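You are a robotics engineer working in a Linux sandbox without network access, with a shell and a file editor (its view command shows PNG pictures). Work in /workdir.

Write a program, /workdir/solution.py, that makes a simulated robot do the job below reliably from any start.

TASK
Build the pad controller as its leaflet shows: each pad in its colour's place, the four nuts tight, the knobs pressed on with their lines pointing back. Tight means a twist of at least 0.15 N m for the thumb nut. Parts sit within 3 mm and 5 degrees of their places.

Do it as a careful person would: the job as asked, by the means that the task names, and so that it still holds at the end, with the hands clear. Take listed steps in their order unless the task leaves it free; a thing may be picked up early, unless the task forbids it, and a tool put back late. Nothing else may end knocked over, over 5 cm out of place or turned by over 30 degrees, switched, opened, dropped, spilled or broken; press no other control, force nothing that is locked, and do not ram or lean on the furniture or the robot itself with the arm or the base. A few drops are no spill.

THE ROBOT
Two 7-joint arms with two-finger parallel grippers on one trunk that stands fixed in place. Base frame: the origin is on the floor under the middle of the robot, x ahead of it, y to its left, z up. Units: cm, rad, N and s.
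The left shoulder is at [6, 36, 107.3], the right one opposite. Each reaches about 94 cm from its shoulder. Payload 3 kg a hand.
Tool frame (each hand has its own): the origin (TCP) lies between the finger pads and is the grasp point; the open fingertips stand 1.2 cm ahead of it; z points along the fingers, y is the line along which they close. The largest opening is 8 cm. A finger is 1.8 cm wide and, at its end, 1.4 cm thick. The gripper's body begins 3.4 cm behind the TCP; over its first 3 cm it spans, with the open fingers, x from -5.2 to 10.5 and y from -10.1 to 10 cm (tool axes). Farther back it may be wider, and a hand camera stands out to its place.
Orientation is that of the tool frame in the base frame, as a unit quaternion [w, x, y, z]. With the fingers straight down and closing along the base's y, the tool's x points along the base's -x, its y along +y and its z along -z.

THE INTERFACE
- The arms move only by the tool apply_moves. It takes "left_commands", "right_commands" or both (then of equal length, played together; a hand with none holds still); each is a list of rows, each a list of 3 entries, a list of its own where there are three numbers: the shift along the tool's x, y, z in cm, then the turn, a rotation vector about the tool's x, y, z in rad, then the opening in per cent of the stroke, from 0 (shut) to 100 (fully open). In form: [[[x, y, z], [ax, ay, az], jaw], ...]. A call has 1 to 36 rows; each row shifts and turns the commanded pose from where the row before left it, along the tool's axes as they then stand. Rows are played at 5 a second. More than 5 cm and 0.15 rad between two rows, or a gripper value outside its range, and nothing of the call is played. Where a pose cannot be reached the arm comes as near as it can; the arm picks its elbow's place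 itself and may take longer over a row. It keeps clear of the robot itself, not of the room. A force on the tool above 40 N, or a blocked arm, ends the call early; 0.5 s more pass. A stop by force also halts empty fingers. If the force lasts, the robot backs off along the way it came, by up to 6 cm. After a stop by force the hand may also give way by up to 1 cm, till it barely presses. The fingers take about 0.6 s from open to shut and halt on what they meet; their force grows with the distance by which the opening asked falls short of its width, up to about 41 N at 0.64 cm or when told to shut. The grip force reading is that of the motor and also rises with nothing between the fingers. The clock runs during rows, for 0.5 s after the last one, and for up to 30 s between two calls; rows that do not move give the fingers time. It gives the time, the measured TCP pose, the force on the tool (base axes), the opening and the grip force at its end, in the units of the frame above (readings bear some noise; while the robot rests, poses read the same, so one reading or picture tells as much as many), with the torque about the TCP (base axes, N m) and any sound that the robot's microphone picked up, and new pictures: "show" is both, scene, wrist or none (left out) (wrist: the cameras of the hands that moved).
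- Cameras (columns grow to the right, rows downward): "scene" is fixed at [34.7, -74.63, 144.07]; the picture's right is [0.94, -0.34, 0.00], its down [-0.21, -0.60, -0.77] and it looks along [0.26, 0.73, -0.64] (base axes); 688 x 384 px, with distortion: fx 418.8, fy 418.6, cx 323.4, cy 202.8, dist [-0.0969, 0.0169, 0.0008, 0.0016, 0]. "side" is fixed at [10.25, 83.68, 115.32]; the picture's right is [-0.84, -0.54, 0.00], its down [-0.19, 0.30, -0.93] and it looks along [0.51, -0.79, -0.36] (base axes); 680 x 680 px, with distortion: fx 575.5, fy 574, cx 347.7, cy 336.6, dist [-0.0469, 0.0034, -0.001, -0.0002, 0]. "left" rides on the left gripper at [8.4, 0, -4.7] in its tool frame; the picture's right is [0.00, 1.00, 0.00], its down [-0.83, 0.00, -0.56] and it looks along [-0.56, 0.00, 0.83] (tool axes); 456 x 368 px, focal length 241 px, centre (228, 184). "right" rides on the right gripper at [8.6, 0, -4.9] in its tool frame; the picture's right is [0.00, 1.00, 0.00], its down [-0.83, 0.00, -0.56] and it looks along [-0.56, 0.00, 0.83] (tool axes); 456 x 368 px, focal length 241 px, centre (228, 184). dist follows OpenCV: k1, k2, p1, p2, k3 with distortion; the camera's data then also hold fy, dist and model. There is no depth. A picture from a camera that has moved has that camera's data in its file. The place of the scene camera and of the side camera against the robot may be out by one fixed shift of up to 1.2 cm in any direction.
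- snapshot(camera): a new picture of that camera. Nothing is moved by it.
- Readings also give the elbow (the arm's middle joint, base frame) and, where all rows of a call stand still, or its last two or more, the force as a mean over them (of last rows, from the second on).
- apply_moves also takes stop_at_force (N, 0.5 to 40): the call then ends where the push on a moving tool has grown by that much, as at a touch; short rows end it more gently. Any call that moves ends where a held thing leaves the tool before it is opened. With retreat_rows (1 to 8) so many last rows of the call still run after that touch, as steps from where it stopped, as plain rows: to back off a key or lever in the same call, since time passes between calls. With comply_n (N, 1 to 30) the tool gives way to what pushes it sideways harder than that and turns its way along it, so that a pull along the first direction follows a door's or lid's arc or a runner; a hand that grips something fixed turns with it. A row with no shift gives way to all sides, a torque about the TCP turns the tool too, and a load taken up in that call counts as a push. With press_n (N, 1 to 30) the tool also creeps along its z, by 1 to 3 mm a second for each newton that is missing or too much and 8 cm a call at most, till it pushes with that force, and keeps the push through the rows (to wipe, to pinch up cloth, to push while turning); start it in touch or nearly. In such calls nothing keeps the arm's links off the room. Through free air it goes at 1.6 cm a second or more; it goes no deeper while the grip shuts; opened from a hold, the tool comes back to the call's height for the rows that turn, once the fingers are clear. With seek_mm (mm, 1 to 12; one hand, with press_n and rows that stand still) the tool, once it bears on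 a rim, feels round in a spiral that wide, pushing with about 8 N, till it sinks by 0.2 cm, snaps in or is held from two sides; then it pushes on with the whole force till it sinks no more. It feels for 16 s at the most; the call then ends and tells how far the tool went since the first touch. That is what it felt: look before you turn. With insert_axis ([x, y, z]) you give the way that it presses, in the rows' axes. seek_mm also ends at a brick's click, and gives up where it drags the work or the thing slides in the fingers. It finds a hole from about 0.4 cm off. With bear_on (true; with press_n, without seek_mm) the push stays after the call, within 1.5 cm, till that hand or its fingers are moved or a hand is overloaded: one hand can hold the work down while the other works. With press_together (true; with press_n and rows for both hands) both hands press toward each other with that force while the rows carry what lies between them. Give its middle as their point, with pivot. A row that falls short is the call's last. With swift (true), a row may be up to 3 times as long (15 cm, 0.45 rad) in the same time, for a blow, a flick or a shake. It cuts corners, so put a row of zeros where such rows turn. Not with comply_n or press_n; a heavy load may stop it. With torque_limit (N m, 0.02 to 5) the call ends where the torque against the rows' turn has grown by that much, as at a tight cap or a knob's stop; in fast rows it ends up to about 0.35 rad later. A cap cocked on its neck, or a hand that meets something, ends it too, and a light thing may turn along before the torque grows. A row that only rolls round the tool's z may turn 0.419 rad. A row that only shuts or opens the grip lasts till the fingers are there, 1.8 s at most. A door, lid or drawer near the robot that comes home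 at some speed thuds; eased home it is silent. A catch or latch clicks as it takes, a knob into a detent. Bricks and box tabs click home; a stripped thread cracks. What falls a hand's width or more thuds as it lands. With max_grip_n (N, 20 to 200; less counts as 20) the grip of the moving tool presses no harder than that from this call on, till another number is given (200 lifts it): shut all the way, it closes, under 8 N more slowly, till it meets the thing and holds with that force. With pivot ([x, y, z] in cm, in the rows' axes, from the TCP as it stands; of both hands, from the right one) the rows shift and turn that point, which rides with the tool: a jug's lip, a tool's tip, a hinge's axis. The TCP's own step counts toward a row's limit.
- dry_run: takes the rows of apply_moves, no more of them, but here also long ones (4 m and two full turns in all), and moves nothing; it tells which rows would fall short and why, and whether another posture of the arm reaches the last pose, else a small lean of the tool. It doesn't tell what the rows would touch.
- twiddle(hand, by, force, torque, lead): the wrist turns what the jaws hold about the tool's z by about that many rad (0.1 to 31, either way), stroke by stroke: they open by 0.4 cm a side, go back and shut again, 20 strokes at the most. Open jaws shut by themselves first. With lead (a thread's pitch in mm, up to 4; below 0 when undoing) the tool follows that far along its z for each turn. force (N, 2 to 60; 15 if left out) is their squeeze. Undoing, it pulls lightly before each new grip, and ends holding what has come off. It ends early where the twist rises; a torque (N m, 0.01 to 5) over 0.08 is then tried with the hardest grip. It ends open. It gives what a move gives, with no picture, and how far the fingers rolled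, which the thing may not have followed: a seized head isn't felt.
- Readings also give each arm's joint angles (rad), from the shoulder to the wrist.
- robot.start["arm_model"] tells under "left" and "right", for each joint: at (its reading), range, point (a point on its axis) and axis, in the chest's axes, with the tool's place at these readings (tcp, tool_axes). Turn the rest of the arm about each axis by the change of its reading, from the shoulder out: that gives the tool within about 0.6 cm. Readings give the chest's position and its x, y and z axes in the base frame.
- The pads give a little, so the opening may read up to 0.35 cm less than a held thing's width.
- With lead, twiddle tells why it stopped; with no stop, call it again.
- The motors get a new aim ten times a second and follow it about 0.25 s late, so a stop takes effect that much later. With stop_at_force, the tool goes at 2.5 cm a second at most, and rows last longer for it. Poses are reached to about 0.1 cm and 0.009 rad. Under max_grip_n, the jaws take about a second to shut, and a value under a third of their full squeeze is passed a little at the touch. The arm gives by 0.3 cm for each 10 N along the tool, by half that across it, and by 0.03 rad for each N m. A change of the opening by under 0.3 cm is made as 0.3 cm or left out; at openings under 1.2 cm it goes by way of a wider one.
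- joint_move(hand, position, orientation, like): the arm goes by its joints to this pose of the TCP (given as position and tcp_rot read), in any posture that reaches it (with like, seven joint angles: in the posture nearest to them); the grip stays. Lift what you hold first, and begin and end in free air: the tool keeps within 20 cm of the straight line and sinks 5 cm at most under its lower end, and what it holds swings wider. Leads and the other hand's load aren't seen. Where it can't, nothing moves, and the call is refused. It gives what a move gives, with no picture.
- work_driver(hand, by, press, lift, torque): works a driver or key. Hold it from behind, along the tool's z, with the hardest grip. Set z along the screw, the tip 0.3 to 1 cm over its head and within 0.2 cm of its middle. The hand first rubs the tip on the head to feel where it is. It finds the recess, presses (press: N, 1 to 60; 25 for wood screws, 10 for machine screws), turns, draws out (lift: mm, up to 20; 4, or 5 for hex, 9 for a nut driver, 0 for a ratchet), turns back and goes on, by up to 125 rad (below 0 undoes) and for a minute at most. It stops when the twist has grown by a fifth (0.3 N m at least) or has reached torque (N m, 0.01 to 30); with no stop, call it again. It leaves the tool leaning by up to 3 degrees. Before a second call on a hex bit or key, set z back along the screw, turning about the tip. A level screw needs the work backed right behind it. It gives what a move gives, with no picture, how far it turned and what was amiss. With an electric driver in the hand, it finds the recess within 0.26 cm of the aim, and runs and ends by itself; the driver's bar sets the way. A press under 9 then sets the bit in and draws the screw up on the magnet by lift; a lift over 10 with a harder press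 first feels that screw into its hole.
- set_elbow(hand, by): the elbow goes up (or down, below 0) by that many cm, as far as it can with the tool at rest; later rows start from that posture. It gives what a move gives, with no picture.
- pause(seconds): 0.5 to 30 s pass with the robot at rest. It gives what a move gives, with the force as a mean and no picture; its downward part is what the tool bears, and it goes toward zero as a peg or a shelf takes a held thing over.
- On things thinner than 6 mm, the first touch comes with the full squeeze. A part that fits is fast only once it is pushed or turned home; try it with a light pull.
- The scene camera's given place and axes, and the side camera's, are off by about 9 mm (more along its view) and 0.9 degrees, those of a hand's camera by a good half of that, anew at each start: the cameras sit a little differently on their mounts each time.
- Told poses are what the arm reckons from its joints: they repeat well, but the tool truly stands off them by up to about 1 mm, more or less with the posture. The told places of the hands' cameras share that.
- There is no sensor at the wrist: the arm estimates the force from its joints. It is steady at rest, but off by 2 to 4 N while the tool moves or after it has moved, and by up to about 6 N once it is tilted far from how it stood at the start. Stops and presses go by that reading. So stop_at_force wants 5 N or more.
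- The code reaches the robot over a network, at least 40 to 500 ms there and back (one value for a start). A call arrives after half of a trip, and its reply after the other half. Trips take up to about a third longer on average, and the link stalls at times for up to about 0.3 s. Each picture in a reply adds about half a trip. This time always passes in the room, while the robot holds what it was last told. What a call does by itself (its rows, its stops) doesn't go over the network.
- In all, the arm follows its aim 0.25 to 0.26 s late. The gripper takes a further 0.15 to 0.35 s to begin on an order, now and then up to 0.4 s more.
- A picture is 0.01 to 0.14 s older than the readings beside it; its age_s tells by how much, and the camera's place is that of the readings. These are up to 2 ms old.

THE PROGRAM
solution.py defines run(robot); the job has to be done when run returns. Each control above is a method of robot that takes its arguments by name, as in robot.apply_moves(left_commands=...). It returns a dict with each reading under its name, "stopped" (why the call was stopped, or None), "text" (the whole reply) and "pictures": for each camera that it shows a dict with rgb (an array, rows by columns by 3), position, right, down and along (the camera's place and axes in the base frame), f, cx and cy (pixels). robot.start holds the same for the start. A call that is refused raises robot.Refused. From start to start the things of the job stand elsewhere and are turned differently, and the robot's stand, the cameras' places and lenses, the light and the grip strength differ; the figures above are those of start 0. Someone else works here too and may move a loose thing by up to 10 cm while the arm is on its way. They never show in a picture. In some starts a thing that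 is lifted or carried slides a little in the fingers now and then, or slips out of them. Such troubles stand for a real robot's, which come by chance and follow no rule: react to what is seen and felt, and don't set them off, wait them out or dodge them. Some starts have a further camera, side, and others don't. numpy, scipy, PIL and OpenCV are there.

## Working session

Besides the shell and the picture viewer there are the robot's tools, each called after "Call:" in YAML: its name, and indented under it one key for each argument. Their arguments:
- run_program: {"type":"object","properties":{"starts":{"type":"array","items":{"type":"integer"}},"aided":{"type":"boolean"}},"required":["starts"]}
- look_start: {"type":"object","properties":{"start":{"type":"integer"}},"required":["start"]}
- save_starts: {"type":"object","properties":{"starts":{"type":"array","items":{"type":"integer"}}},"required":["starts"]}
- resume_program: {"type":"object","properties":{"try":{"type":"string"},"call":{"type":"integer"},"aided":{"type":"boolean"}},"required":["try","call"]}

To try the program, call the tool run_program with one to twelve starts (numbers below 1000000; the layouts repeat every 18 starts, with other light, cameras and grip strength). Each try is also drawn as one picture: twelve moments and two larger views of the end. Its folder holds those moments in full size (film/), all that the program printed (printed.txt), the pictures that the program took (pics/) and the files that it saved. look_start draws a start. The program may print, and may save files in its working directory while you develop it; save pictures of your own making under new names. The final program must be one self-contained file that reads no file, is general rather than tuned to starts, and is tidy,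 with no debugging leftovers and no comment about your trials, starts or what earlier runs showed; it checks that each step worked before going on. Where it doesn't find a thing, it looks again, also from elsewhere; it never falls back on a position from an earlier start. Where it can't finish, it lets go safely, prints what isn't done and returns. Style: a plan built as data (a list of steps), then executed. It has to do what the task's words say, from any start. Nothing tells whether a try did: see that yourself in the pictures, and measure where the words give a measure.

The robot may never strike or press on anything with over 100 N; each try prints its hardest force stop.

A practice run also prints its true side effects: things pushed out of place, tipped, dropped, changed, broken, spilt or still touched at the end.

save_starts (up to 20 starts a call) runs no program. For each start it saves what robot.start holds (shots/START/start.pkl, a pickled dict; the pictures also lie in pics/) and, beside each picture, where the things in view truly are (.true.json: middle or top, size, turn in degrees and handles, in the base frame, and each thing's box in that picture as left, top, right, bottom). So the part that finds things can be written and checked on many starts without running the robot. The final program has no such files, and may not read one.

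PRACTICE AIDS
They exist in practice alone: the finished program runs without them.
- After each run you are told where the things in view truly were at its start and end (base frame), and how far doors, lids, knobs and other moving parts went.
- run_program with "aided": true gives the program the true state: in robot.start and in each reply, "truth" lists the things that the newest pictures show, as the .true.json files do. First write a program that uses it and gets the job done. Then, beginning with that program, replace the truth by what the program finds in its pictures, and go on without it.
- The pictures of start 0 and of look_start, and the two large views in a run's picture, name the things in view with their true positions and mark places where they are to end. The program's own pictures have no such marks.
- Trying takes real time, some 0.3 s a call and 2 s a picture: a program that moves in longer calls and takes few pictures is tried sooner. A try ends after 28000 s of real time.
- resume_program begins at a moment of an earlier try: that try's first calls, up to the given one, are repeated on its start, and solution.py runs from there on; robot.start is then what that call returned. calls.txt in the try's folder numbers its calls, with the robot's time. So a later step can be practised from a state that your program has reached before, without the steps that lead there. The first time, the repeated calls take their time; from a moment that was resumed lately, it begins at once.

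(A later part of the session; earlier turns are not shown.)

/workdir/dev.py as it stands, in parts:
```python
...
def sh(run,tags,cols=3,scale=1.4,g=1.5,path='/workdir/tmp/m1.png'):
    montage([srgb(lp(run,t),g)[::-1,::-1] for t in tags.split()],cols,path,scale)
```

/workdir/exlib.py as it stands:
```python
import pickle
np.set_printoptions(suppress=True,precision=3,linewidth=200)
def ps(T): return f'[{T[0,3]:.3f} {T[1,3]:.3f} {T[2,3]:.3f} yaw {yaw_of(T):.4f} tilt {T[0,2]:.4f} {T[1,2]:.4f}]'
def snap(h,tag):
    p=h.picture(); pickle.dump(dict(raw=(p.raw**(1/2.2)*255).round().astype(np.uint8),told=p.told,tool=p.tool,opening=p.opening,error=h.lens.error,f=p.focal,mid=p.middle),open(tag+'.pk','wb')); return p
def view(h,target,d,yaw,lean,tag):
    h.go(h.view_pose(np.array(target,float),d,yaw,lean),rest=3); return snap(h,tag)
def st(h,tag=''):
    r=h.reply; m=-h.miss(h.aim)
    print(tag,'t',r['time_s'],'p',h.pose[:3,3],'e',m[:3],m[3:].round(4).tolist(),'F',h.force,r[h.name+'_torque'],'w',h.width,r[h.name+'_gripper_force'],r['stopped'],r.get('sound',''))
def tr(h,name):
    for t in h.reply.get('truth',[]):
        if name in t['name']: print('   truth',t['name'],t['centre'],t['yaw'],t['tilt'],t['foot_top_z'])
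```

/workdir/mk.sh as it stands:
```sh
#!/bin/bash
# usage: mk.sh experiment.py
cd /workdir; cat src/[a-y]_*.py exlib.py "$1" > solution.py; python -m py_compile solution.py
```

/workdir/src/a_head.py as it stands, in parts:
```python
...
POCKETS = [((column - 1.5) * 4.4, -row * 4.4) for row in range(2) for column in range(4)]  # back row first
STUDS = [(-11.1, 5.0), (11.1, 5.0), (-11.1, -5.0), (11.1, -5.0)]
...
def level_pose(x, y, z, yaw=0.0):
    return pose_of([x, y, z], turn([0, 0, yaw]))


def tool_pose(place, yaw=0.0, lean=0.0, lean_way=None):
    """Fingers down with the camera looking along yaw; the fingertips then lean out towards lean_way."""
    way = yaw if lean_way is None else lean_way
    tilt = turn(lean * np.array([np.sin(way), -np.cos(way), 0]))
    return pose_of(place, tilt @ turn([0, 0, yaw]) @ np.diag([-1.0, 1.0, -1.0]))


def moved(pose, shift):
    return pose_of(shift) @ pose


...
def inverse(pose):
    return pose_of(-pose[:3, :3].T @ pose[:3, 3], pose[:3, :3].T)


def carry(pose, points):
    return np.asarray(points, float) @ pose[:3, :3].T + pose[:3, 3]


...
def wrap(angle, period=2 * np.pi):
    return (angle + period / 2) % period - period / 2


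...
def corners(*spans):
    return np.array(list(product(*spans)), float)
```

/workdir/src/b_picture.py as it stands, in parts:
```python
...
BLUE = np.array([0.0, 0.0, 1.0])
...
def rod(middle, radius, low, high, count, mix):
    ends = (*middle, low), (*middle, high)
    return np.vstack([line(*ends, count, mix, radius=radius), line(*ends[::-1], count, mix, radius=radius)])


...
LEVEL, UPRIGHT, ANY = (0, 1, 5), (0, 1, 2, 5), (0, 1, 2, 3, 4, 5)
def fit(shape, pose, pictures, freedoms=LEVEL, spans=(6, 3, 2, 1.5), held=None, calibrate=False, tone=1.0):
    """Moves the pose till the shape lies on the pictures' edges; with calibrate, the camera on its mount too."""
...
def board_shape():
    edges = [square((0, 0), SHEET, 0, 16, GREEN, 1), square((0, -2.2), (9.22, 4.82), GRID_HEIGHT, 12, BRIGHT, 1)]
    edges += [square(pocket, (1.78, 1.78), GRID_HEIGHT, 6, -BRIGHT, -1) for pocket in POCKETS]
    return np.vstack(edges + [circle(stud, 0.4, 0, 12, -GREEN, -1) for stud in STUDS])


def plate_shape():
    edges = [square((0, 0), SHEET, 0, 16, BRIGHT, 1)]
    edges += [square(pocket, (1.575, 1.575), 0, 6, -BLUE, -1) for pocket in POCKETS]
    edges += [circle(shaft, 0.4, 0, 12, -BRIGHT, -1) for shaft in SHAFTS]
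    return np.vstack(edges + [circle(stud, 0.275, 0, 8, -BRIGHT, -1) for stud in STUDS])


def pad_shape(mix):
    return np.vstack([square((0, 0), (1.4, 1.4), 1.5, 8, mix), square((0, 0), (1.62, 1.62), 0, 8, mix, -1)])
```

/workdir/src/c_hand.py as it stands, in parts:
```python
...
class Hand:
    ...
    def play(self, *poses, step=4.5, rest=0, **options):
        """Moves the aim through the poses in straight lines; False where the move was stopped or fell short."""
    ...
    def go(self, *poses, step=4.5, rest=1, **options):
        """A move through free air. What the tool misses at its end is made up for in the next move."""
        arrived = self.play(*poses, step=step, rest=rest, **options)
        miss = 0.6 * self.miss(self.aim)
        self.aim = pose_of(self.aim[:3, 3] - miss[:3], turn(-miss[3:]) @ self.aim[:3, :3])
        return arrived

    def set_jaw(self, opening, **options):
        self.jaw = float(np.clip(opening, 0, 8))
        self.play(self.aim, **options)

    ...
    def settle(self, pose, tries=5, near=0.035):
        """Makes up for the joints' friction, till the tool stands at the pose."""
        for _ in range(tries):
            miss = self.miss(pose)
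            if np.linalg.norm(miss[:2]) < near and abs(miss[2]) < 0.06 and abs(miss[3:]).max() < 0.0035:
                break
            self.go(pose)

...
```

```bash
cd /workdir; grep -v truth runs/010_start0/printed.txt | cut -c1-170; tail -2 runs/010_start0/calls.txt
```

```text
yellow [61.400 3.872 74.000 yaw 0.1905 tilt 0.0000 0.0000] (np.float64(1.0), 32)
down t 67.9 p [61.41  3.89 76.06] e [0.004 0.007 0.012] [0.0007, 0.0009, -0.0017] F [-1.3 -0.9  0. ] [-0.02, -0.13, 0.01] w 4.57 0.0 None 
shut t 69.9 p [61.42  3.89 76.08] e [0.014 0.007 0.032] [0.0007, 0.0009, 0.0084] F [-1.4 -0.8  0.1] [0.01, -0.16, 0.02] w 2.83 18.9 None 
near t 78.7 p [73.5  14.6  79.64] e [-0.004  0.     0.006] [-0.0008, 0.0008, 0.0022] F [-0.8  0.3  1. ] [-0.18, -0.01, -0.1] w 2.83 18.6 None 
[73.500 8.019 75.745 yaw -1.5731 tilt 0.0000 0.0000] (np.float64(0.9611650485436893), 99)
.5 t 84.7 p [73.49 14.58 78.33] e [-0.008 -0.008  0.002] [-0.0024, 0.0016, -0.001] F [-2.   0.  -0.4] [-0.21, -0.08, -0.06] w 2.83 19.4 None 
h 0.1 t 85.9 p [73.47 14.57 77.89] e [-0.028 -0.018 -0.035] [-0.0024, 0.0016, -0.001] F [-1.5 -0.2  0.4] [-0.05, -0.1, -0.06] w 2.83 19.1 None 
h -0.1 t 87.2 p [73.52 14.54 77.85] e [ 0.022 -0.048  0.175] [-0.0004, 0.0016, 0.001] F [-1.2  0.1  3.8] [-0.03, 0.0, -0.06] w 2.83 18.5 None 
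open t 89.4 p [73.54 14.54 77.64] e [ 0.042 -0.048 -0.035] [-0.0004, 0.0016, 0.001] F [-0.3  0.9  0.8] [-0.25, 0.12, -0.07] w 3.31 0.0 None 
[-0.014 0.005 0.000 yaw 0.0002 tilt 0.0000 0.0000] (np.float64(0.90625), 29)
purple [57.546 12.102 74.000 yaw 0.5628 tilt 0.0000 0.0000] (np.float64(0.9375), 30)
down t 97.0 p [57.51 12.05 75.99] e [-0.014 -0.021 -0.016] [-0.001, 0.0005, -0.0014] F [-1.7 -1.5  0.4] [0.03, -0.06, -0.06] w 4.63 0.1 None 
shut t 99.3 p [57.5  12.05 76.  ] e [-0.024 -0.021 -0.006] [-0.001, 0.0005, -0.0014] F [-1.7 -1.4  0.5] [0.03, -0.04, -0.07] w 2.83 17.2 None 
near t 105.6 p [73.46 10.25 79.53] e [-0.009 -0.008 -0.006] [-0.0, -0.0011, -0.0005] F [-1.7  0.   0.8] [0.03, -0.11, -0.06] w 2.83 17.3 None 
[73.503 7.962 75.745 yaw -1.5739 tilt 0.0000 0.0000] (np.float64(0.8229166666666666), 79)
.5 t 107.8 p [73.47 10.25 78.25] e [-0.005 -0.008  0.002] [-0.0, -0.0011, -0.0005] F [-2.4 -0.1 -0.7] [-0.08, -0.18, -0.02] w 2.83 16.6 None 
h 0.1 t 109.0 p [73.48 10.26 77.89] e [0.005 0.002 0.045] [0.0, -0.0011, -0.0033] F [-0.9 -0.5  1.5] [-0.06, -0.1, -0.1] w 2.83 17.8 None 
h -0.1 t 110.3 p [73.52 10.23 77.77] e [ 0.045 -0.028  0.175] [0.0028, 0.0017, 0.0052] F [-3.3  1.5  5.8] [-0.23, -0.2, -0.16] w 2.83 17.1 None 
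open t 112.2 p [73.48 10.25 77.56] e [ 0.005 -0.008 -0.035] [0.0028, 0.0017, 0.008] F [-1.9  0.7  1. ] [-0.16, -0.21, -0.11] w 3.33 0.1 None 
[0.029 0.006 0.000 yaw -0.0031 tilt 0.0000 0.0000] (np.float64(0.78125), 25)
purple [48.302 -8.103 74.000 yaw 0.4932 tilt 0.0000 0.0000] (np.float64(0.9375), 30)
down t 121.9 p [48.26 -8.09 76.01] e [-0.017  0.005 -0.008] [-0.0, -0.0, 0.0007] F [0.  0.6 1.1] [-0.16, 0.08, -0.11] w 4.63 0.1 None 
shut t 124.0 p [48.25 -8.08 76.  ] e [-0.027  0.015 -0.018] [-0.0, -0.0, 0.0007] F [0.  0.6 1.1] [-0.15, 0.09, -0.11] w 2.83 17.0 None 
near t 129.7 p [73.41  5.8  79.53] e [-0.013 -0.    -0.006] [0.0008, -0.0, -0.001] F [-0.3  0.7  0.7] [-0.15, 0.17, -0.03] w 2.83 17.1 None 
[73.468 8.031 75.745 yaw -1.5718 tilt 0.0000 0.0000] (np.float64(0.855072463768116), 118)
.5 t 135.6 p [73.44  5.83 78.27] e [-0.001  0.012  0.01 ] [-0.0016, 0.0, 0.0014] F [-0.2  1.   0.6] [-0.28, 0.09, -0.16] w 2.83 17.1 None 
h 0.1 t 136.9 p [73.45  5.84 77.88] e [0.009 0.022 0.035] [-0.0016, 0.0, 0.0014] F [-0.7 -0.3  0.4] [-0.14, 0.05, -0.07] w 2.83 17.1 None 
h -0.1 t 138.1 p [73.5   5.82 77.79] e [0.059 0.002 0.195] [-0.0016, 0.0, 0.0014] F [-0.9  0.2  3.7] [-0.19, 0.07, -0.08] w 2.83 17.1 None 
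open t 140.5 p [73.5   5.78 77.82] e [ 0.059 -0.038  0.225] [-0.0016, 0.0, 0.0014] F [-0.8 -1.2  1. ] [-0.16, -0.09, -0.02] w 3.31 0.0 None 
[0.071 0.162 0.000 yaw -0.0003 tilt 0.0000 0.0000] (np.float64(0.84375), 27)
blue [50.418 7.836 74.000 yaw -0.4525 tilt 0.0000 0.0000] (np.float64(0.96875), 31)
down t 148.3 p [50.46  7.87 76.05] e [0.017 0.014 0.008] [0.0011, 0.0014, -0.0022] F [-1.6  0.1 -0.5] [-0.1, 0.02, -0.08] w 4.63 0.1 None 
shut t 150.3 p [50.46  7.88 76.06] e [0.017 0.024 0.018] [0.0011, 0.0014, -0.0022] F [-1.6  0.1 -0.6] [-0.08, 0.02, -0.07] w 2.83 17.3 None 
near t 157.4 p [73.46  1.37 79.58] e [-0.004 -0.008 -0.01 ] [-0.0011, -0.0011, 0.0006] F [-0.5  1.7 -0.2] [-0.19, 0.04, -0.15] w 2.83 17.5 None 
[73.531 8.153 75.745 yaw -1.5717 tilt 0.0000 0.0000] (np.float64(0.8701298701298701), 67)
.5 t 163.4 p [73.43  1.32 78.34] e [-0.016 -0.028  0.014] [-0.0006, 0.0017, 0.0006] F [-0.9 -0.9 -1.5] [0.0, -0.07, -0.08] w 2.83 17.3 None 
h 0.1 t 164.6 p [73.46  1.32 78.08] e [ 0.014 -0.028  0.175] [-0.0006, 0.0017, 0.0006] F [-1.5  0.   2.1] [-0.19, 0.08, -0.07] w 2.83 17.5 None 
h -0.1 t 165.8 p [73.48  1.3  78.08] e [ 0.034 -0.048  0.425] [-0.002, 0.0031, 0.0006] F [-4.3  2.7  7. ] [-0.22, 0.09, -0.12] w 2.83 17.8 None 
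open t 168.2 p [73.49  1.3  78.07] e [ 0.044 -0.048  0.415] [-0.0048, 0.0031, 0.0006] F [-0.4 -0.4 -1. ] [-0.12, 0.03, -0.05] w 3.33 0.0 None 
[-0.005 0.066 0.000 yaw 0.0084 tilt 0.0000 0.0000] (np.float64(0.5625), 18)
red [50.917 20.075 74.000 yaw -0.4202 tilt 0.0000 0.0000] (np.float64(1.0), 32)
down t 176.6 p [50.94 20.06 75.98] e [ 0.009 -0.006 -0.02 ] [-0.0, -0.0, -0.0021] F [-1.2 -0.4 -1.5] [-0.05, -0.08, -0.01] w 4.63 0.0 None 
shut t 178.6 p [50.94 20.06 76.  ] e [ 0.009 -0.006 -0.   ] [-0.0, -0.0, 0.0062] F [-1.7 -0.1 -1.5] [-0.08, -0.12, 0.0] w 2.83 19.7 None 
near t 187.8 p [69.1  14.55 79.57] e [-0.007 -0.023  0.01 ] [-0.0016, 0.0, 0.0014] F [-0.9  1.2  0. ] [-0.22, -0.13, -0.16] w 2.83 19.4 None 
[73.514 8.209 75.745 yaw -1.5723 tilt 0.0000 0.0000] (np.float64(0.8941176470588236), 76)
.5 t 193.5 p [69.15 14.59 78.2 ] e [ 0.013 -0.007 -0.018] [-0.0016, 0.0, 0.0014] F [-0.6  1.2 -0.8] [-0.27, 0.01, -0.09] w 2.83 19.9 None 
h 0.1 t 194.7 p [69.11 14.59 77.96] e [-0.027 -0.007  0.115] [-0.0016, 0.0, 0.0014] F [-1.1  0.1 -2.2] [-0.18, -0.08, -0.12] w 2.81 19.9 None 
h -0.1 t 195.9 p [69.14 14.65 77.76] e [0.003 0.053 0.165] [-0.0016, 0.0, 0.0014] F [-1.6  0.9  0.9] [-0.22, 0.07, -0.19] w 2.83 19.0 None 
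open t 197.9 p [69.12 14.63 77.65] e [-0.017  0.033  0.055] [-0.0036, 0.0, 0.0014] F [-0.4  0.1 -1. ] [-0.22, 0.06, -0.11] w 3.31 0.0 None 
[0.002 0.129 0.000 yaw 0.0108 tilt 0.0000 0.0000] (np.float64(0.84375), 27)
yellow [55.229 1.375 74.000 yaw 0.1406 tilt 0.0000 0.0000] (np.float64(1.0), 32)
down t 205.7 p [55.18  1.41 76.03] e [-0.02   0.014 -0.   ] [-0.0009, 0.0015, 0.0015] F [-0.9  1.   0.1] [-0.18, -0.07, -0.09] w 4.61 0.0 None 
shut t 207.5 p [55.17  1.4  76.04] e [-0.03   0.004  0.01 ] [-0.0009, 0.0015, -0.0005] F [-1.1  0.7  0.2] [-0.15, -0.06, -0.07] w 2.83 17.2 None 
near t 218.2 p [69.13 10.2  79.55] e [ 0.019 -0.028 -0.014] [0.0006, -0.0006, 0.0006] F [-0.4 -0.1 -0.4] [0.04, 0.04, -0.19] w 2.83 16.8 None 
[73.483 8.132 75.745 yaw -1.5730 tilt 0.0000 0.0000] (np.float64(0.9230769230769231), 84)
.5 t 223.9 p [69.1  10.33 78.27] e [ 0.007  0.024 -0.006] [-0.0006, 0.0028, -0.0005] F [-1.4  0.6  0.8] [-0.12, 0.08, -0.15] w 2.83 17.1 None 
h 0.1 t 225.2 p [69.1  10.32 77.97] e [0.007 0.014 0.085] [-0.0006, 0.0, -0.0005] F [-0.1 -0.5 -0.2] [-0.06, 0.16, -0.12] w 2.83 16.7 None 
h -0.1 t 226.4 p [69.11 10.34 77.81] e [0.017 0.034 0.175] [-0.0006, 0.0, -0.0005] F [-1.3  0.   2.3] [-0.02, 0.04, -0.07] w 2.83 17.0 None 
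open t 228.3 p [69.13 10.36 77.67] e [0.037 0.054 0.035] [-0.0006, 0.0, -0.0005] F [-1.3  0.  -0.5] [-0.14, 0.15, -0.14] w 3.31 0.1 None 
[-0.090 0.166 0.000 yaw -0.0025 tilt 0.0000 0.0000] (np.float64(0.8125), 26)
red [58.700 -4.800 74.000 yaw 0.4014 tilt 0.0000 0.0000] (0.0, 0)
down t 238.1 p [58.64 -4.83 76.1 ] e [-0.024 -0.012  0.028] [0.0017, -0.0005, -0.0011] F [-2.2 -0.5  1.3] [-0.09, -0.02, -0.06] w 4.63 0.0 None 
shut t 241.1 p [58.65 -4.83 76.11] e [-0.014 -0.012  0.038] [0.0017, -0.0005, -0.0011] F [-2.2 -0.5  1.3] [-0.09, -0.01, -0.06] w 0.0 3.4 None 
near t 250.1 p [69.01  5.8  79.63] e [-0.006 -0.003 -0.01 ] [-0.0016, 0.0008, -0.0002] F [-1.4 -1.2 -0.8] [0.11, -0.14, -0.08] w 0.0 3.9 None 
[73.702 8.162 75.745 yaw -1.5758 tilt 0.0000 0.0000] (np.float64(0.8260869565217391), 114)
.5 t 255.9 p [69.03  5.81 78.38] e [0.002 0.001 0.01 ] [0.0024, -0.0008, 0.0006] F [-2.7 -0.2 -0.6] [-0.14, -0.19, -0.29] w 0.0 4.1 None 
h 0.1 t 257.1 p [69.04  5.81 77.93] e [ 0.012  0.001 -0.025] [0.0024, -0.0008, -0.0014] F [-1.4 -0.2 -0.5] [-0.2, -0.05, -0.28] w 0.0 4.4 None 
h -0.1 t 258.3 p [69.04  5.8  77.71] e [ 0.012 -0.009  0.005] [0.0024, -0.0008, -0.0014] F [-1.7 -0.1 -0.1] [-0.15, 0.01, -0.24] w 0.0 4.1 None 
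open t 260.0 p [69.04  5.81 77.72] e [0.012 0.001 0.015] [0.0024, -0.0008, -0.0014] F [-1.6 -0.1 -0.1] [-0.16, 0.02, -0.23] w 0.4 0.1 None 
[0.188 -0.052 0.000 yaw -0.0061 tilt 0.0000 0.0000] (np.float64(0.53125), 17)
blue [57.349 19.252 74.000 yaw 0.4529 tilt 0.0000 0.0000] (np.float64(0.9375), 30)
down t 267.6 p [57.38 19.29 75.99] e [ 0.012  0.015 -0.016] [-0.0, -0.0, -0.0013] F [-2.9 -1.5 -1.4] [0.06, -0.28, -0.06] w 4.63 0.0 None 
shut t 269.6 p [57.37 19.29 75.98] e [ 0.002  0.015 -0.026] [-0.0004, 0.0019, 0.0007] F [-2.9 -1.6 -1.3] [0.07, -0.26, -0.07] w 2.83 17.3 None 
near t 280.7 p [69.08  1.39 79.57] e [0.004 0.006 0.018] [-0.0, -0.0, 0.0029] F [-0.8  0.8 -0.7] [-0.18, -0.05, -0.08] w 2.83 17.3 None 
[73.691 8.114 75.745 yaw -1.5768 tilt 0.0000 0.0000] (np.float64(0.9113924050632911), 72)
.5 t 284.1 p [69.06  1.36 78.2 ] e [-0.004 -0.006 -0.01 ] [-0.0, -0.0, -0.0005] F [-2.1 -1.2  0.8] [-0.03, -0.13, -0.18] w 2.83 17.8 None 
h 0.1 t 285.4 p [69.09  1.36 77.94] e [ 0.026 -0.006  0.115] [-0.0, -0.0, -0.0005] F [-1.9 -0.5  2.3] [-0.08, -0.14, -0.22] w 2.83 17.3 None 
h -0.1 t 286.6 p [69.12  1.38 77.89] e [0.056 0.014 0.315] [-0.0028, 0.0, -0.0033] F [-2.6  0.6  5.9] [-0.09, -0.06, -0.27] w 2.83 17.7 None 
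open t 289.0 p [69.08  1.37 77.89] e [0.016 0.004 0.315] [-0.0, -0.0, -0.0033] F [-3.  -0.9  1.1] [-0.09, -0.12, -0.26] w 3.31 0.1 None 
[-0.083 0.178 0.000 yaw -0.0016 tilt 0.0000 0.0000] (np.float64(0.84375), 27)
[73.663 8.143 75.745 yaw -1.5758 tilt 0.0000 0.0000] (np.float64(0.9766355140186916), 209)
[66.821 -17.498 76.283 yaw 3.0800 tilt 0.0000 0.0000] 1.0 [-0.056  0.143 -0.622  0.006  0.009 -0.004]
[73.516 8.320 75.768 yaw -1.5646 tilt 0.0000 0.0000] (np.float64(0.9832904884318766), 765)
[73.496 8.291 75.768 yaw -1.5655 tilt 0.0000 0.0000] (np.float64(0.8691099476439791), 166)
217 329.0 s snapshot
218 330.3 s apply_moves
```

```bash
cd /workdir; cat > ex5.py <<'EOF'
MIX=dict(red=(1,-1.75,0),yellow=(0,1,-2.3),blue=(-.25,0,1),purple=(0,-.44,1))
def run(robot):
    L=Hand(robot,'left');R=Hand(robot,'right')
    L.lens.error=np.array([ 0.02,0.078,-1.471,-0.003,0.004,0.004]);R.lens.error=np.array([-0.056,0.143,-0.622,0.006,0.009,-0.004])
    B=level_pose(73.663,8.143,75.745,-1.5758)
    # nudge the blue pad
    L.jaw=0
    T=B@level_pose(*POCKETS[3],0)
    g=lambda x,h: T@tool_pose([x,0,1.5+1.23+h],np.pi/2)
    L.go(tool_pose([60,20,95],0),g(0,6),g(0,.5));st(L)
    for x,h in ((0,.1),(0,-.05),(-.15,-.05),(-.3,-.05),(-.3,-.15)):
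        L.play(g(x,h),step=.3,rest=1);st(L,f'{x} {h}')
    L.jaw=4.6;L.go(g(0,4),rest=3);snap(L,'blue');tr(L,'blue')
    for i,(c,x,y,a) in [(6,('red',58.0,3.6,-69))]:
        P=level_pose(x,y,74,wrap(np.radians(a),np.pi/2));shape=pad_shape(np.array(MIX[c]))
        depth=.7
        grip=tool_pose([0,0,1.5-depth+1.23],0)
        L.jaw=4.6
        L.go(moved(P@grip,[0,0,8]),moved(P@grip,[0,0,3.5]),rest=3);p=snap(L,f'p{i}a')
        f=fit(shape[:32],P,[p],LEVEL,(8,5,3,2));print(c,ps(f.pose),f[1:]);P=f.pose
        L.go(P@grip,step=1.5,rest=1);st(L,'down')
        L.set_jaw(0,max_grip_n=20);st(L,'shut')
        held=inverse(grip);held[[0,2],3]=(inverse(L.pose)@P)[[0,2],3]
        T=B@level_pose(*POCKETS[i],0,0)
        at=lambda h: moved(T@inverse(held),[0,0,h])
        L.go(moved(L.aim,[0,0,7]),at(5),at(1.8),rest=2);L.settle(at(1.8));st(L,'near');p=snap(L,f'p{i}b')
        f=fit(board_shape(),B,[p],LEVEL,(5,3,2),held=carry(p.tool@held,corners((-1.7,1.7),(-1.7,1.7),(0,1.5))));print(ps(f.pose),f[1:]);B=f.pose
        T=B@level_pose(*POCKETS[i],0,0)
        L.go(at(.9),step=.5);L.settle(at(.9),3);st(L,'.9')
        for h in (0.6,.4,.2,0):
            L.play(moved(L.aim,[0,0,at(h)[2,3]-L.aim[2,3]]),step=.5,rest=1);st(L,f'h {h:.1f}')
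        snap(L,f'p{i}c')
        L.set_jaw(L.width+.35);st(L,'open')
        L.go(moved(L.aim,[0,0,4]),step=1,rest=2);p=snap(L,f'p{i}d');tr(L,c)
    L.jaw=8;L.go(tool_pose([45,40,100],0))
    B=level_pose(73.516,8.320,75.768,-1.5646)
    pics=[view(R,B[:3,3],d,y,l,f'r{i}') for i,(d,y,l) in enumerate([(26,0,-.2),(26,.7,-.2),(22,.2,0)])]
    f=fit(board_shape(),B,pics,LEVEL,(5,3,2));print(ps(f.pose),f[1:])
    f=fit(np.vstack([rod(s,.28,1.1,2.1,6,BLUE) for s in STUDS]),f.pose,pics,LEVEL,(3,2,1.5),tone=.2);print(ps(f.pose),f[1:]);C=f.pose
    P=level_pose(66.821,-17.498,76.283,3.08)
    grip=tool_pose([0,0,1.03],np.pi/2)
    R.jaw=2.3
    R.go(moved(P@grip,[0,0,12]),moved(P@grip,[0,0,4]),rest=3);p=snap(R,'g0')
    f=fit(plate_shape(),P,[p],LEVEL);print(ps(f.pose),f[1:]);P=f.pose
    R.go(moved(P@grip,[0,0,.6]),step=1);R.settle(moved(P@grip,[0,0,.6]))
    for dz in (.2,.1,0,-.1,-.2,-.3):
        R.play(moved(R.aim,[0,0,(P@grip)[2,3]+dz-R.aim[2,3]]),rest=1);st(R,f'dz {dz}')
        if R.pose[2,3]-R.aim[2,3]>.12: break
    R.play(moved(R.aim,[0,0,.08]));st(R)
    R.set_jaw(0);st(R,'shut');R.play(R.aim,rest=2);p=snap(R,'g1')
    f=fit(plate_shape(),P,[p],LEVEL);print(ps(f.pose),f[1:], ps(inverse(p.tool)@f.pose));held=inverse(p.tool)@f.pose
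    R.go(moved(R.aim,[0,0,1]),step=.5,rest=2);st(R,'lift');tr(R,'plate')
    R.go(moved(R.aim,[0,0,5]),step=1.5,rest=2);st(R,'lift');p=snap(R,'g2')
    f=fit(plate_shape(),p.tool@held,[p],ANY);print(ps(f.pose),f[1:], ps(inverse(p.tool)@f.pose))
    held=inverse(p.tool)@f.pose
    def at(h): return C@level_pose(0,0,h+.2)@inverse(held)
    R.go(at(6),step=2.5,rest=2);st(R,'over')
    R.go(at(2.7),step=1,rest=2);R.settle(at(2.7));st(R,'near');p=snap(R,'g3')
    f=fit(plate_shape(),p.tool@held,[p],ANY);print(ps(f.pose),f[1:], ps(inverse(p.tool)@f.pose))
    held=inverse(p.tool)@f.pose;R.settle(at(2.6),near=.02);st(R,'near')
    for h in np.r_[2.3,2.1,1.9,1.7,1.5,1.3,1.1]:
        R.play(moved(R.aim,[0,0,at(h)[2,3]-R.aim[2,3]]),step=.3,rest=1);st(R,f'h {h:.1f}')
        if R.pose[2,3]-R.aim[2,3]>.15: break
    p=snap(R,'g4')
    f=fit(plate_shape(),p.tool@held,[p],ANY);print(ps(f.pose),f[1:], ps(inverse(p.tool)@f.pose))
    R.set_jaw(R.width+.5);st(R,'open');R.go(moved(R.aim,[0,0,8]),rest=2);p=snap(R,'g5')
    f=fit(plate_shape(),C@level_pose(0,0,1),[p,view(R,C[:3,3],26,.6,-.2,'g6')],ANY,(8,5,3,2));print(ps(f.pose),f[1:])
    R.go(tool_pose([62,-18,95],0))
EOF
./mk.sh ex5.py
```

```text
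(no output)
```

Call:
resume_program:
  try: "runs/010_start0"
  call: 218
  aided: true

```text
start 0: the program ran to its end; ended at 444 s after 80 calls; force stops 0; side effects: none; picture: runs/011_start0/film.png
truly, at the start (base frame, cm): pad circuit board middle [68.9, 32.8, 77.3], turned 7.0 degrees; face plate middle [67.0, -17.6, 76.1], turned 176.0 degrees; yellow drum pad middle [61.4, 3.8, 74.7], turned -79.0 degrees; purple drum pad middle [57.6, 12.1, 74.7], turned 33.0 degrees; purple drum pad middle [48.4, -8.2, 74.7], turned -61.0 degrees; blue drum pad middle [50.4, 7.8, 74.7], turned 64.0 degrees; red drum pad middle [51.0, 20.0, 74.7], turned -24.0 degrees; yellow drum pad middle [55.3, 1.3, 74.7], turned 98.0 degrees; red drum pad middle [58.7, -4.8, 74.7], turned -67.0 degrees; blue drum pad middle [57.4, 19.2, 74.7], turned 117.0 degrees; thumb nut middle [59.3, -33.3, 74.7], turned -135.0 degrees; thumb nut middle [65.3, -38.4, 74.7], turned 54.0 degrees; thumb nut middle [53.2, -37.6, 74.7], turned 56.0 degrees; thumb nut middle [71.3, -30.8, 74.7], turned 43.0 degrees; black knob middle [55.3, 44.5, 74.9], turned -83.0 degrees; black knob middle [68.8, 46.0, 74.9], turned -67.0 degrees
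truly, at the end (base frame, cm): pad circuit board middle [73.9, 8.1, 76.9], turned -90.0 degrees; face plate middle [73.5, 7.9, 78.1], turned -90.0 degrees; yellow drum pad middle [73.8, 14.7, 76.5], turned -90.0 degrees; purple drum pad middle [73.9, 10.4, 76.5], turned -90.0 degrees; purple drum pad middle [73.9, 5.9, 76.5], turned -90.0 degrees; blue drum pad middle [73.9, 1.6, 76.5], turned 0.0 degrees; red drum pad middle [69.5, 14.7, 76.5], turned 0.0 degrees; yellow drum pad middle [69.4, 10.3, 76.5], turned 0.0 degrees; red drum pad middle [69.4, 6.0, 76.5], turned 180.0 degrees; blue drum pad middle [69.5, 1.5, 76.5], turned 0.0 degrees; thumb nut middle [59.3, -33.3, 74.7], turned -135.0 degrees; thumb nut middle [65.3, -38.4, 74.7], turned 54.0 degrees; thumb nut middle [53.2, -37.6, 74.7], turned 56.0 degrees; thumb nut middle [71.3, -30.8, 74.7], turned 43.0 degrees; black knob middle [55.3, 44.5, 74.9], turned -83.0 degrees; black knob middle [68.8, 46.0, 74.9], turned -67.0 degrees
31] e [ 0.012  0.001 -0.003] [-0.0, -0.0, 0.0019] F [ 0.9 -0.1  0.3] [-0.17, 0.33, -0.11] w 2.29 0.1 None 
dz -0.1 t 405.7 p [ 66.81 -17.5   77.21] e [ 0.002 -0.039 -0.003] [-0.0, -0.0, 0.0019] F [ 0.4 -0.1  0.3] [-0.18, 0.26, -0.07] w 2.29 0.0 None 
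dz -0.2 t 407.0 p [ 66.8  -17.48  77.1 ] e [-0.008 -0.019 -0.013] [-0.0, -0.0, 0.0019] F [-0.3  0.1  1. ] [-0.21, 0.19, 0.01] w 2.29 0.1 None 
dz -0.3 t 408.2 p [ 66.82 -17.48  77.  ] e [ 0.012 -0.019 -0.013] [-0.0, -0.0, 0.0019] F [-0.7 -0.2  1.2] [-0.16, 0.1, 0.01] w 2.29 0.0 None 
 t 409.3 p [ 66.82 -17.48  77.01] e [ 0.012 -0.019 -0.083] [-0.0, -0.0, 0.0019] F [-0.7 -0.2  1.1] [-0.15, 0.12, 0.02] w 2.29 0.0 None 
shut t 410.7 p [ 66.83 -17.48  77.02] e [ 0.022 -0.019 -0.073] [-0.0, -0.0, 0.0019] F [-0.6  0.5  0.8] [-0.23, 0.12, -0.08] w 1.19 41.1 None 
[66.661 -17.481 76.283 yaw 3.0910 tilt 0.0000 0.0000] (np.float64(1.0), 89) [-0.011 -0.170 0.737 yaw 1.5656 tilt 0.0007 0.0012]
lift t 414.5 p [ 66.77 -17.51  78.08] e [-0.015 -0.02  -0.005] [-0.0, -0.0, 0.0007] F [-0.5 -0.5 -0.4] [-0.13, 0.19, -0.3] w 1.19 40.8 None 
   truth face plate [66.8, -17.7, 77.2] 177.0 0 [77.1, 77.3]
lift t 416.5 p [ 66.78 -17.46  83.05] e [-0.002  0.012 -0.014] [-0.0, -0.0, 0.0003] F [-0.2  0.2 -2.1] [0.0, 0.1, -0.2] w 1.17 41.8 None 
[66.601 -17.466 82.295 yaw 3.0911 tilt 0.0002 -0.0018] (np.float64(1.0), 89) [-0.017 -0.179 0.755 yaw 1.5655 tilt -0.0008 0.0016]
over t 420.8 p [73.48  8.29 82.73] e [-0.054 -0.052  0.003] [0.0002, -0.0013, -0.0025] F [-0.2  0.1 -0.7] [0.01, 0.2, -0.18] w 1.17 41.3 None 
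near t 427.5 p [73.29  8.13 79.91] e [-0.13  -0.116  0.195] [0.0002, -0.0005, 0.0007] F [ 0.  -0.6  0.2] [-0.07, 0.18, -0.14] w 1.17 40.7 None 
[73.255 8.198 79.185 yaw -1.5559 tilt -0.0027 -0.0007] (np.float64(0.9325842696629213), 83) [0.037 0.067 0.725 yaw 1.5647 tilt -0.0012 0.0017]
near t 434.3 p [73.35  8.04 79.33] e [-0.128 -0.054  0.015] [0.0009, -0.0011, 0.001] F [ 0.5 -0.5 -0.9] [0.05, 0.21, -0.2] w 1.17 41.1 None 
h 2.3 t 435.5 p [73.34  8.01 79.17] e [-0.138 -0.084  0.177] [0.0009, -0.0011, 0.001] F [-0.1 -1.7 -0.9] [0.13, 0.07, -0.1] w 1.17 40.8 None 
[73.282 8.132 78.437 yaw -1.5539 tilt -0.0044 0.0012] (np.float64(0.9340659340659341), 85) [0.059 0.121 0.733 yaw 1.5636 tilt 0.0004 0.0039]
open t 437.5 p [73.42  7.96 79.19] e [-0.058 -0.134  0.197] [0.0009, -0.0031, 0.001] F [-0.4 -1.4  1.2] [0.07, -0.03, -0.21] w 1.67 0.0 None 
[73.329 8.054 78.279 yaw -1.5539 tilt -0.0233 0.0019] (np.float64(0.9970059880239521), 333)
```

```bash
cd /workdir; cat runs/011_start0/printed.txt | cut -c1-170; tail -2 runs/011_start0/calls.txt; python - <<'EOF'
from dev import *
sh(11,'blue p6b p6c r0 g0 g1 g2 g3 g4 g5 g6',4,1.05)
EOF
```

```text
 t 335.2 p [73.73  1.64 79.1 ] e [0.04  0.039 0.05 ] [-0.0024, 0.0008, -0.0004] F [-1.4 -0.5 -0.4] [-0.12, -0.07, -0.18] w 0.0 25.4 None 
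0 0.1 t 336.8 p [73.71  1.55 78.58] e [0.08  0.007 0.005] [0.004, -0.002, -0.001] F [-0.2 -0.2 -0.4] [-0.19, 0.07, -0.11] w 0.0 25.3 None 
0 -0.05 t 338.0 p [73.71  1.55 78.53] e [0.08  0.007 0.105] [0.004, -0.002, -0.001] F [-0.1 -1.2 -0.4] [-0.09, 0.15, -0.09] w 0.0 25.2 None 
-0.15 -0.05 t 339.3 p [73.73  1.67 78.5 ] e [ 0.099 -0.023  0.075] [0.004, -0.002, -0.001] F [ 0.  -2.  -0.6] [-0.03, 0.1, -0.12] w 0.0 24.9 None 
-0.3 -0.05 t 340.5 p [73.7   1.83 78.52] e [ 0.069 -0.013  0.095] [0.004, -0.002, -0.001] F [ 0.2 -1.  -0.7] [-0.11, 0.1, -0.22] w 0.0 24.7 None 
-0.3 -0.15 t 341.8 p [73.7   1.8  78.51] e [ 0.069 -0.043  0.185] [0.004, -0.002, -0.003] F [-0.1 -0.8  1.1] [-0.12, 0.13, -0.23] w 0.0 25.1 None 
   truth blue drum pad [73.7, 1.5, 76.5] 0.0 0 [75.8, 77.3]
   truth blue drum pad [69.3, 1.5, 76.5] -1.0 0 [75.8, 77.3]
red [57.979 3.670 74.000 yaw 0.3563 tilt 0.0000 0.0000] (np.float64(1.0), 32)
down t 348.6 p [57.94  3.65 76.05] e [-0.016 -0.008  0.008] [0.0016, 0.0003, 0.0014] F [-0.2  0.4 -0.6] [-0.06, 0.07, -0.18] w 4.64 0.1 None 
shut t 350.9 p [57.95  3.66 76.07] e [-0.006  0.002  0.028] [0.0016, 0.0003, 0.0014] F [-0.3  0.2 -0.5] [-0.04, 0.07, -0.19] w 2.83 17.3 None 
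near t 361.5 p [69.25  6.05 79.61] e [-0.001  0.022 -0.002] [-0.0017, -0.0017, -0.0008] F [-1.6  0.  -0.1] [-0.23, 0.01, -0.16] w 2.83 16.5 None 
[73.667 8.102 75.745 yaw -1.5787 tilt 0.0000 0.0000] (np.float64(0.8958333333333334), 86)
.9 t 367.4 p [69.29  5.94 78.69] e [ 0.016 -0.011 -0.01 ] [-0.0023, 0.0011, 0.0003] F [-2.2 -0.1 -0.5] [-0.23, -0.12, -0.2] w 2.83 16.8 None 
h 0.6 t 368.6 p [69.21  5.99 78.39] e [-0.064  0.039 -0.025] [-0.0023, 0.0011, 0.0003] F [-1.1  0.7  0.1] [-0.26, -0.06, -0.21] w 2.83 17.3 None 
h 0.4 t 370.0 p [69.22  5.99 78.26] e [-0.054  0.039  0.045] [-0.0023, 0.0011, 0.0003] F [-0.9  0.2 -0.1] [-0.19, -0.06, -0.16] w 2.83 16.8 None 
h 0.2 t 371.2 p [69.23  5.98 78.05] e [-0.044  0.029  0.035] [-0.0023, 0.0011, 0.0003] F [-0.3 -0.9  0.3] [-0.1, -0.03, -0.17] w 2.83 17.1 None 
h 0.0 t 372.5 p [69.23  5.92 77.98] e [-0.044 -0.031  0.165] [-0.0023, 0.0011, 0.0003] F [-0.5 -1.7  3. ] [-0.06, 0.0, -0.12] w 2.83 17.5 None 
open t 374.4 p [69.25  6.03 77.87] e [-0.024  0.079  0.055] [-0.0023, 0.0011, 0.0003] F [-1.9 -0.5  0.5] [-0.05, -0.2, -0.14] w 3.22 0.1 None 
   truth red drum pad [69.5, 14.7, 76.5] 0.0 0 [75.8, 77.3]
   truth red drum pad [69.4, 6.0, 76.5] 180.0 0 [75.8, 77.3]
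[73.635 8.283 75.768 yaw -1.5604 tilt 0.0000 0.0000] (np.float64(0.9808695652173913), 564)
[73.634 8.242 75.768 yaw -1.5593 tilt 0.0000 0.0000] (np.float64(0.8814814814814815), 119)
[66.806 -17.478 76.283 yaw 3.0804 tilt 0.0000 0.0000] (np.float64(1.0), 136)
dz 0.2 t 402.0 p [ 66.8  -17.47  77.5 ] e [-0.008 -0.009 -0.013] [-0.0, -0.0, 0.0019] F [ 1.1 -0.1  1. ] [-0.23, 0.43, -0.05] w 2.29 0.1 None 
dz 0.1 t 403.2 p [ 66.82 -17.46  77.4 ] e [ 0.012  0.001 -0.013] [-0.0, -0.0, 0.0019] F [0.7 0.1 0.8] [-0.21, 0.31, -0.08] w 2.29 0.1 None 
dz 0 t 404.5 p [ 66.82 -17.46  77.31] e [ 0.012  0.001 -0.003] [-0.0, -0.0, 0.0019] F [ 0.9 -0.1  0.3] [-0.17, 0.33, -0.11] w 2.29 0.1 None 
dz -0.1 t 405.7 p [ 66.81 -17.5   77.21] e [ 0.002 -0.039 -0.003] [-0.0, -0.0, 0.0019] F [ 0.4 -0.1  0.3] [-0.18, 0.26, -0.07] w 2.29 0.0 None 
dz -0.2 t 407.0 p [ 66.8  -17.48  77.1 ] e [-0.008 -0.019 -0.013] [-0.0, -0.0, 0.0019] F [-0.3  0.1  1. ] [-0.21, 0.19, 0.01] w 2.29 0.1 None 
dz -0.3 t 408.2 p [ 66.82 -17.48  77.  ] e [ 0.012 -0.019 -0.013] [-0.0, -0.0, 0.0019] F [-0.7 -0.2  1.2] [-0.16, 0.1, 0.01] w 2.29 0.0 None 
 t 409.3 p [ 66.82 -17.48  77.01] e [ 0.012 -0.019 -0.083] [-0.0, -0.0, 0.0019] F [-0.7 -0.2  1.1] [-0.15, 0.12, 0.02] w 2.29 0.0 None 
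shut t 410.7 p [ 66.83 -17.48  77.02] e [ 0.022 -0.019 -0.073] [-0.0, -0.0, 0.0019] F [-0.6  0.5  0.8] [-0.23, 0.12, -0.08] w 1.19 41.1 None 
[66.661 -17.481 76.283 yaw 3.0910 tilt 0.0000 0.0000] (np.float64(1.0), 89) [-0.011 -0.170 0.737 yaw 1.5656 tilt 0.0007 0.0012]
lift t 414.5 p [ 66.77 -17.51  78.08] e [-0.015 -0.02  -0.005] [-0.0, -0.0, 0.0007] F [-0.5 -0.5 -0.4] [-0.13, 0.19, -0.3] w 1.19 40.8 None 
   truth face plate [66.8, -17.7, 77.2] 177.0 0 [77.1, 77.3]
lift t 416.5 p [ 66.78 -17.46  83.05] e [-0.002  0.012 -0.014] [-0.0, -0.0, 0.0003] F [-0.2  0.2 -2.1] [0.0, 0.1, -0.2] w 1.17 41.8 None 
[66.601 -17.466 82.295 yaw 3.0911 tilt 0.0002 -0.0018] (np.float64(1.0), 89) [-0.017 -0.179 0.755 yaw 1.5655 tilt -0.0008 0.0016]
over t 420.8 p [73.48  8.29 82.73] e [-0.054 -0.052  0.003] [0.0002, -0.0013, -0.0025] F [-0.2  0.1 -0.7] [0.01, 0.2, -0.18] w 1.17 41.3 None 
near t 427.5 p [73.29  8.13 79.91] e [-0.13  -0.116  0.195] [0.0002, -0.0005, 0.0007] F [ 0.  -0.6  0.2] [-0.07, 0.18, -0.14] w 1.17 40.7 None 
[73.255 8.198 79.185 yaw -1.5559 tilt -0.0027 -0.0007] (np.float64(0.9325842696629213), 83) [0.037 0.067 0.725 yaw 1.5647 tilt -0.0012 0.0017]
near t 434.3 p [73.35  8.04 79.33] e [-0.128 -0.054  0.015] [0.0009, -0.0011, 0.001] F [ 0.5 -0.5 -0.9] [0.05, 0.21, -0.2] w 1.17 41.1 None 
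h 2.3 t 435.5 p [73.34  8.01 79.17] e [-0.138 -0.084  0.177] [0.0009, -0.0011, 0.001] F [-0.1 -1.7 -0.9] [0.13, 0.07, -0.1] w 1.17 40.8 None 
[73.282 8.132 78.437 yaw -1.5539 tilt -0.0044 0.0012] (np.float64(0.9340659340659341), 85) [0.059 0.121 0.733 yaw 1.5636 tilt 0.0004 0.0039]
open t 437.5 p [73.42  7.96 79.19] e [-0.058 -0.134  0.197] [0.0009, -0.0031, 0.001] F [-0.4 -1.4  1.2] [0.07, -0.03, -0.21] w 1.67 0.0 None 
[73.329 8.054 78.279 yaw -1.5539 tilt -0.0233 0.0019] (np.float64(0.9970059880239521), 333)
297 441.2 s snapshot
298 444.1 s apply_moves
```

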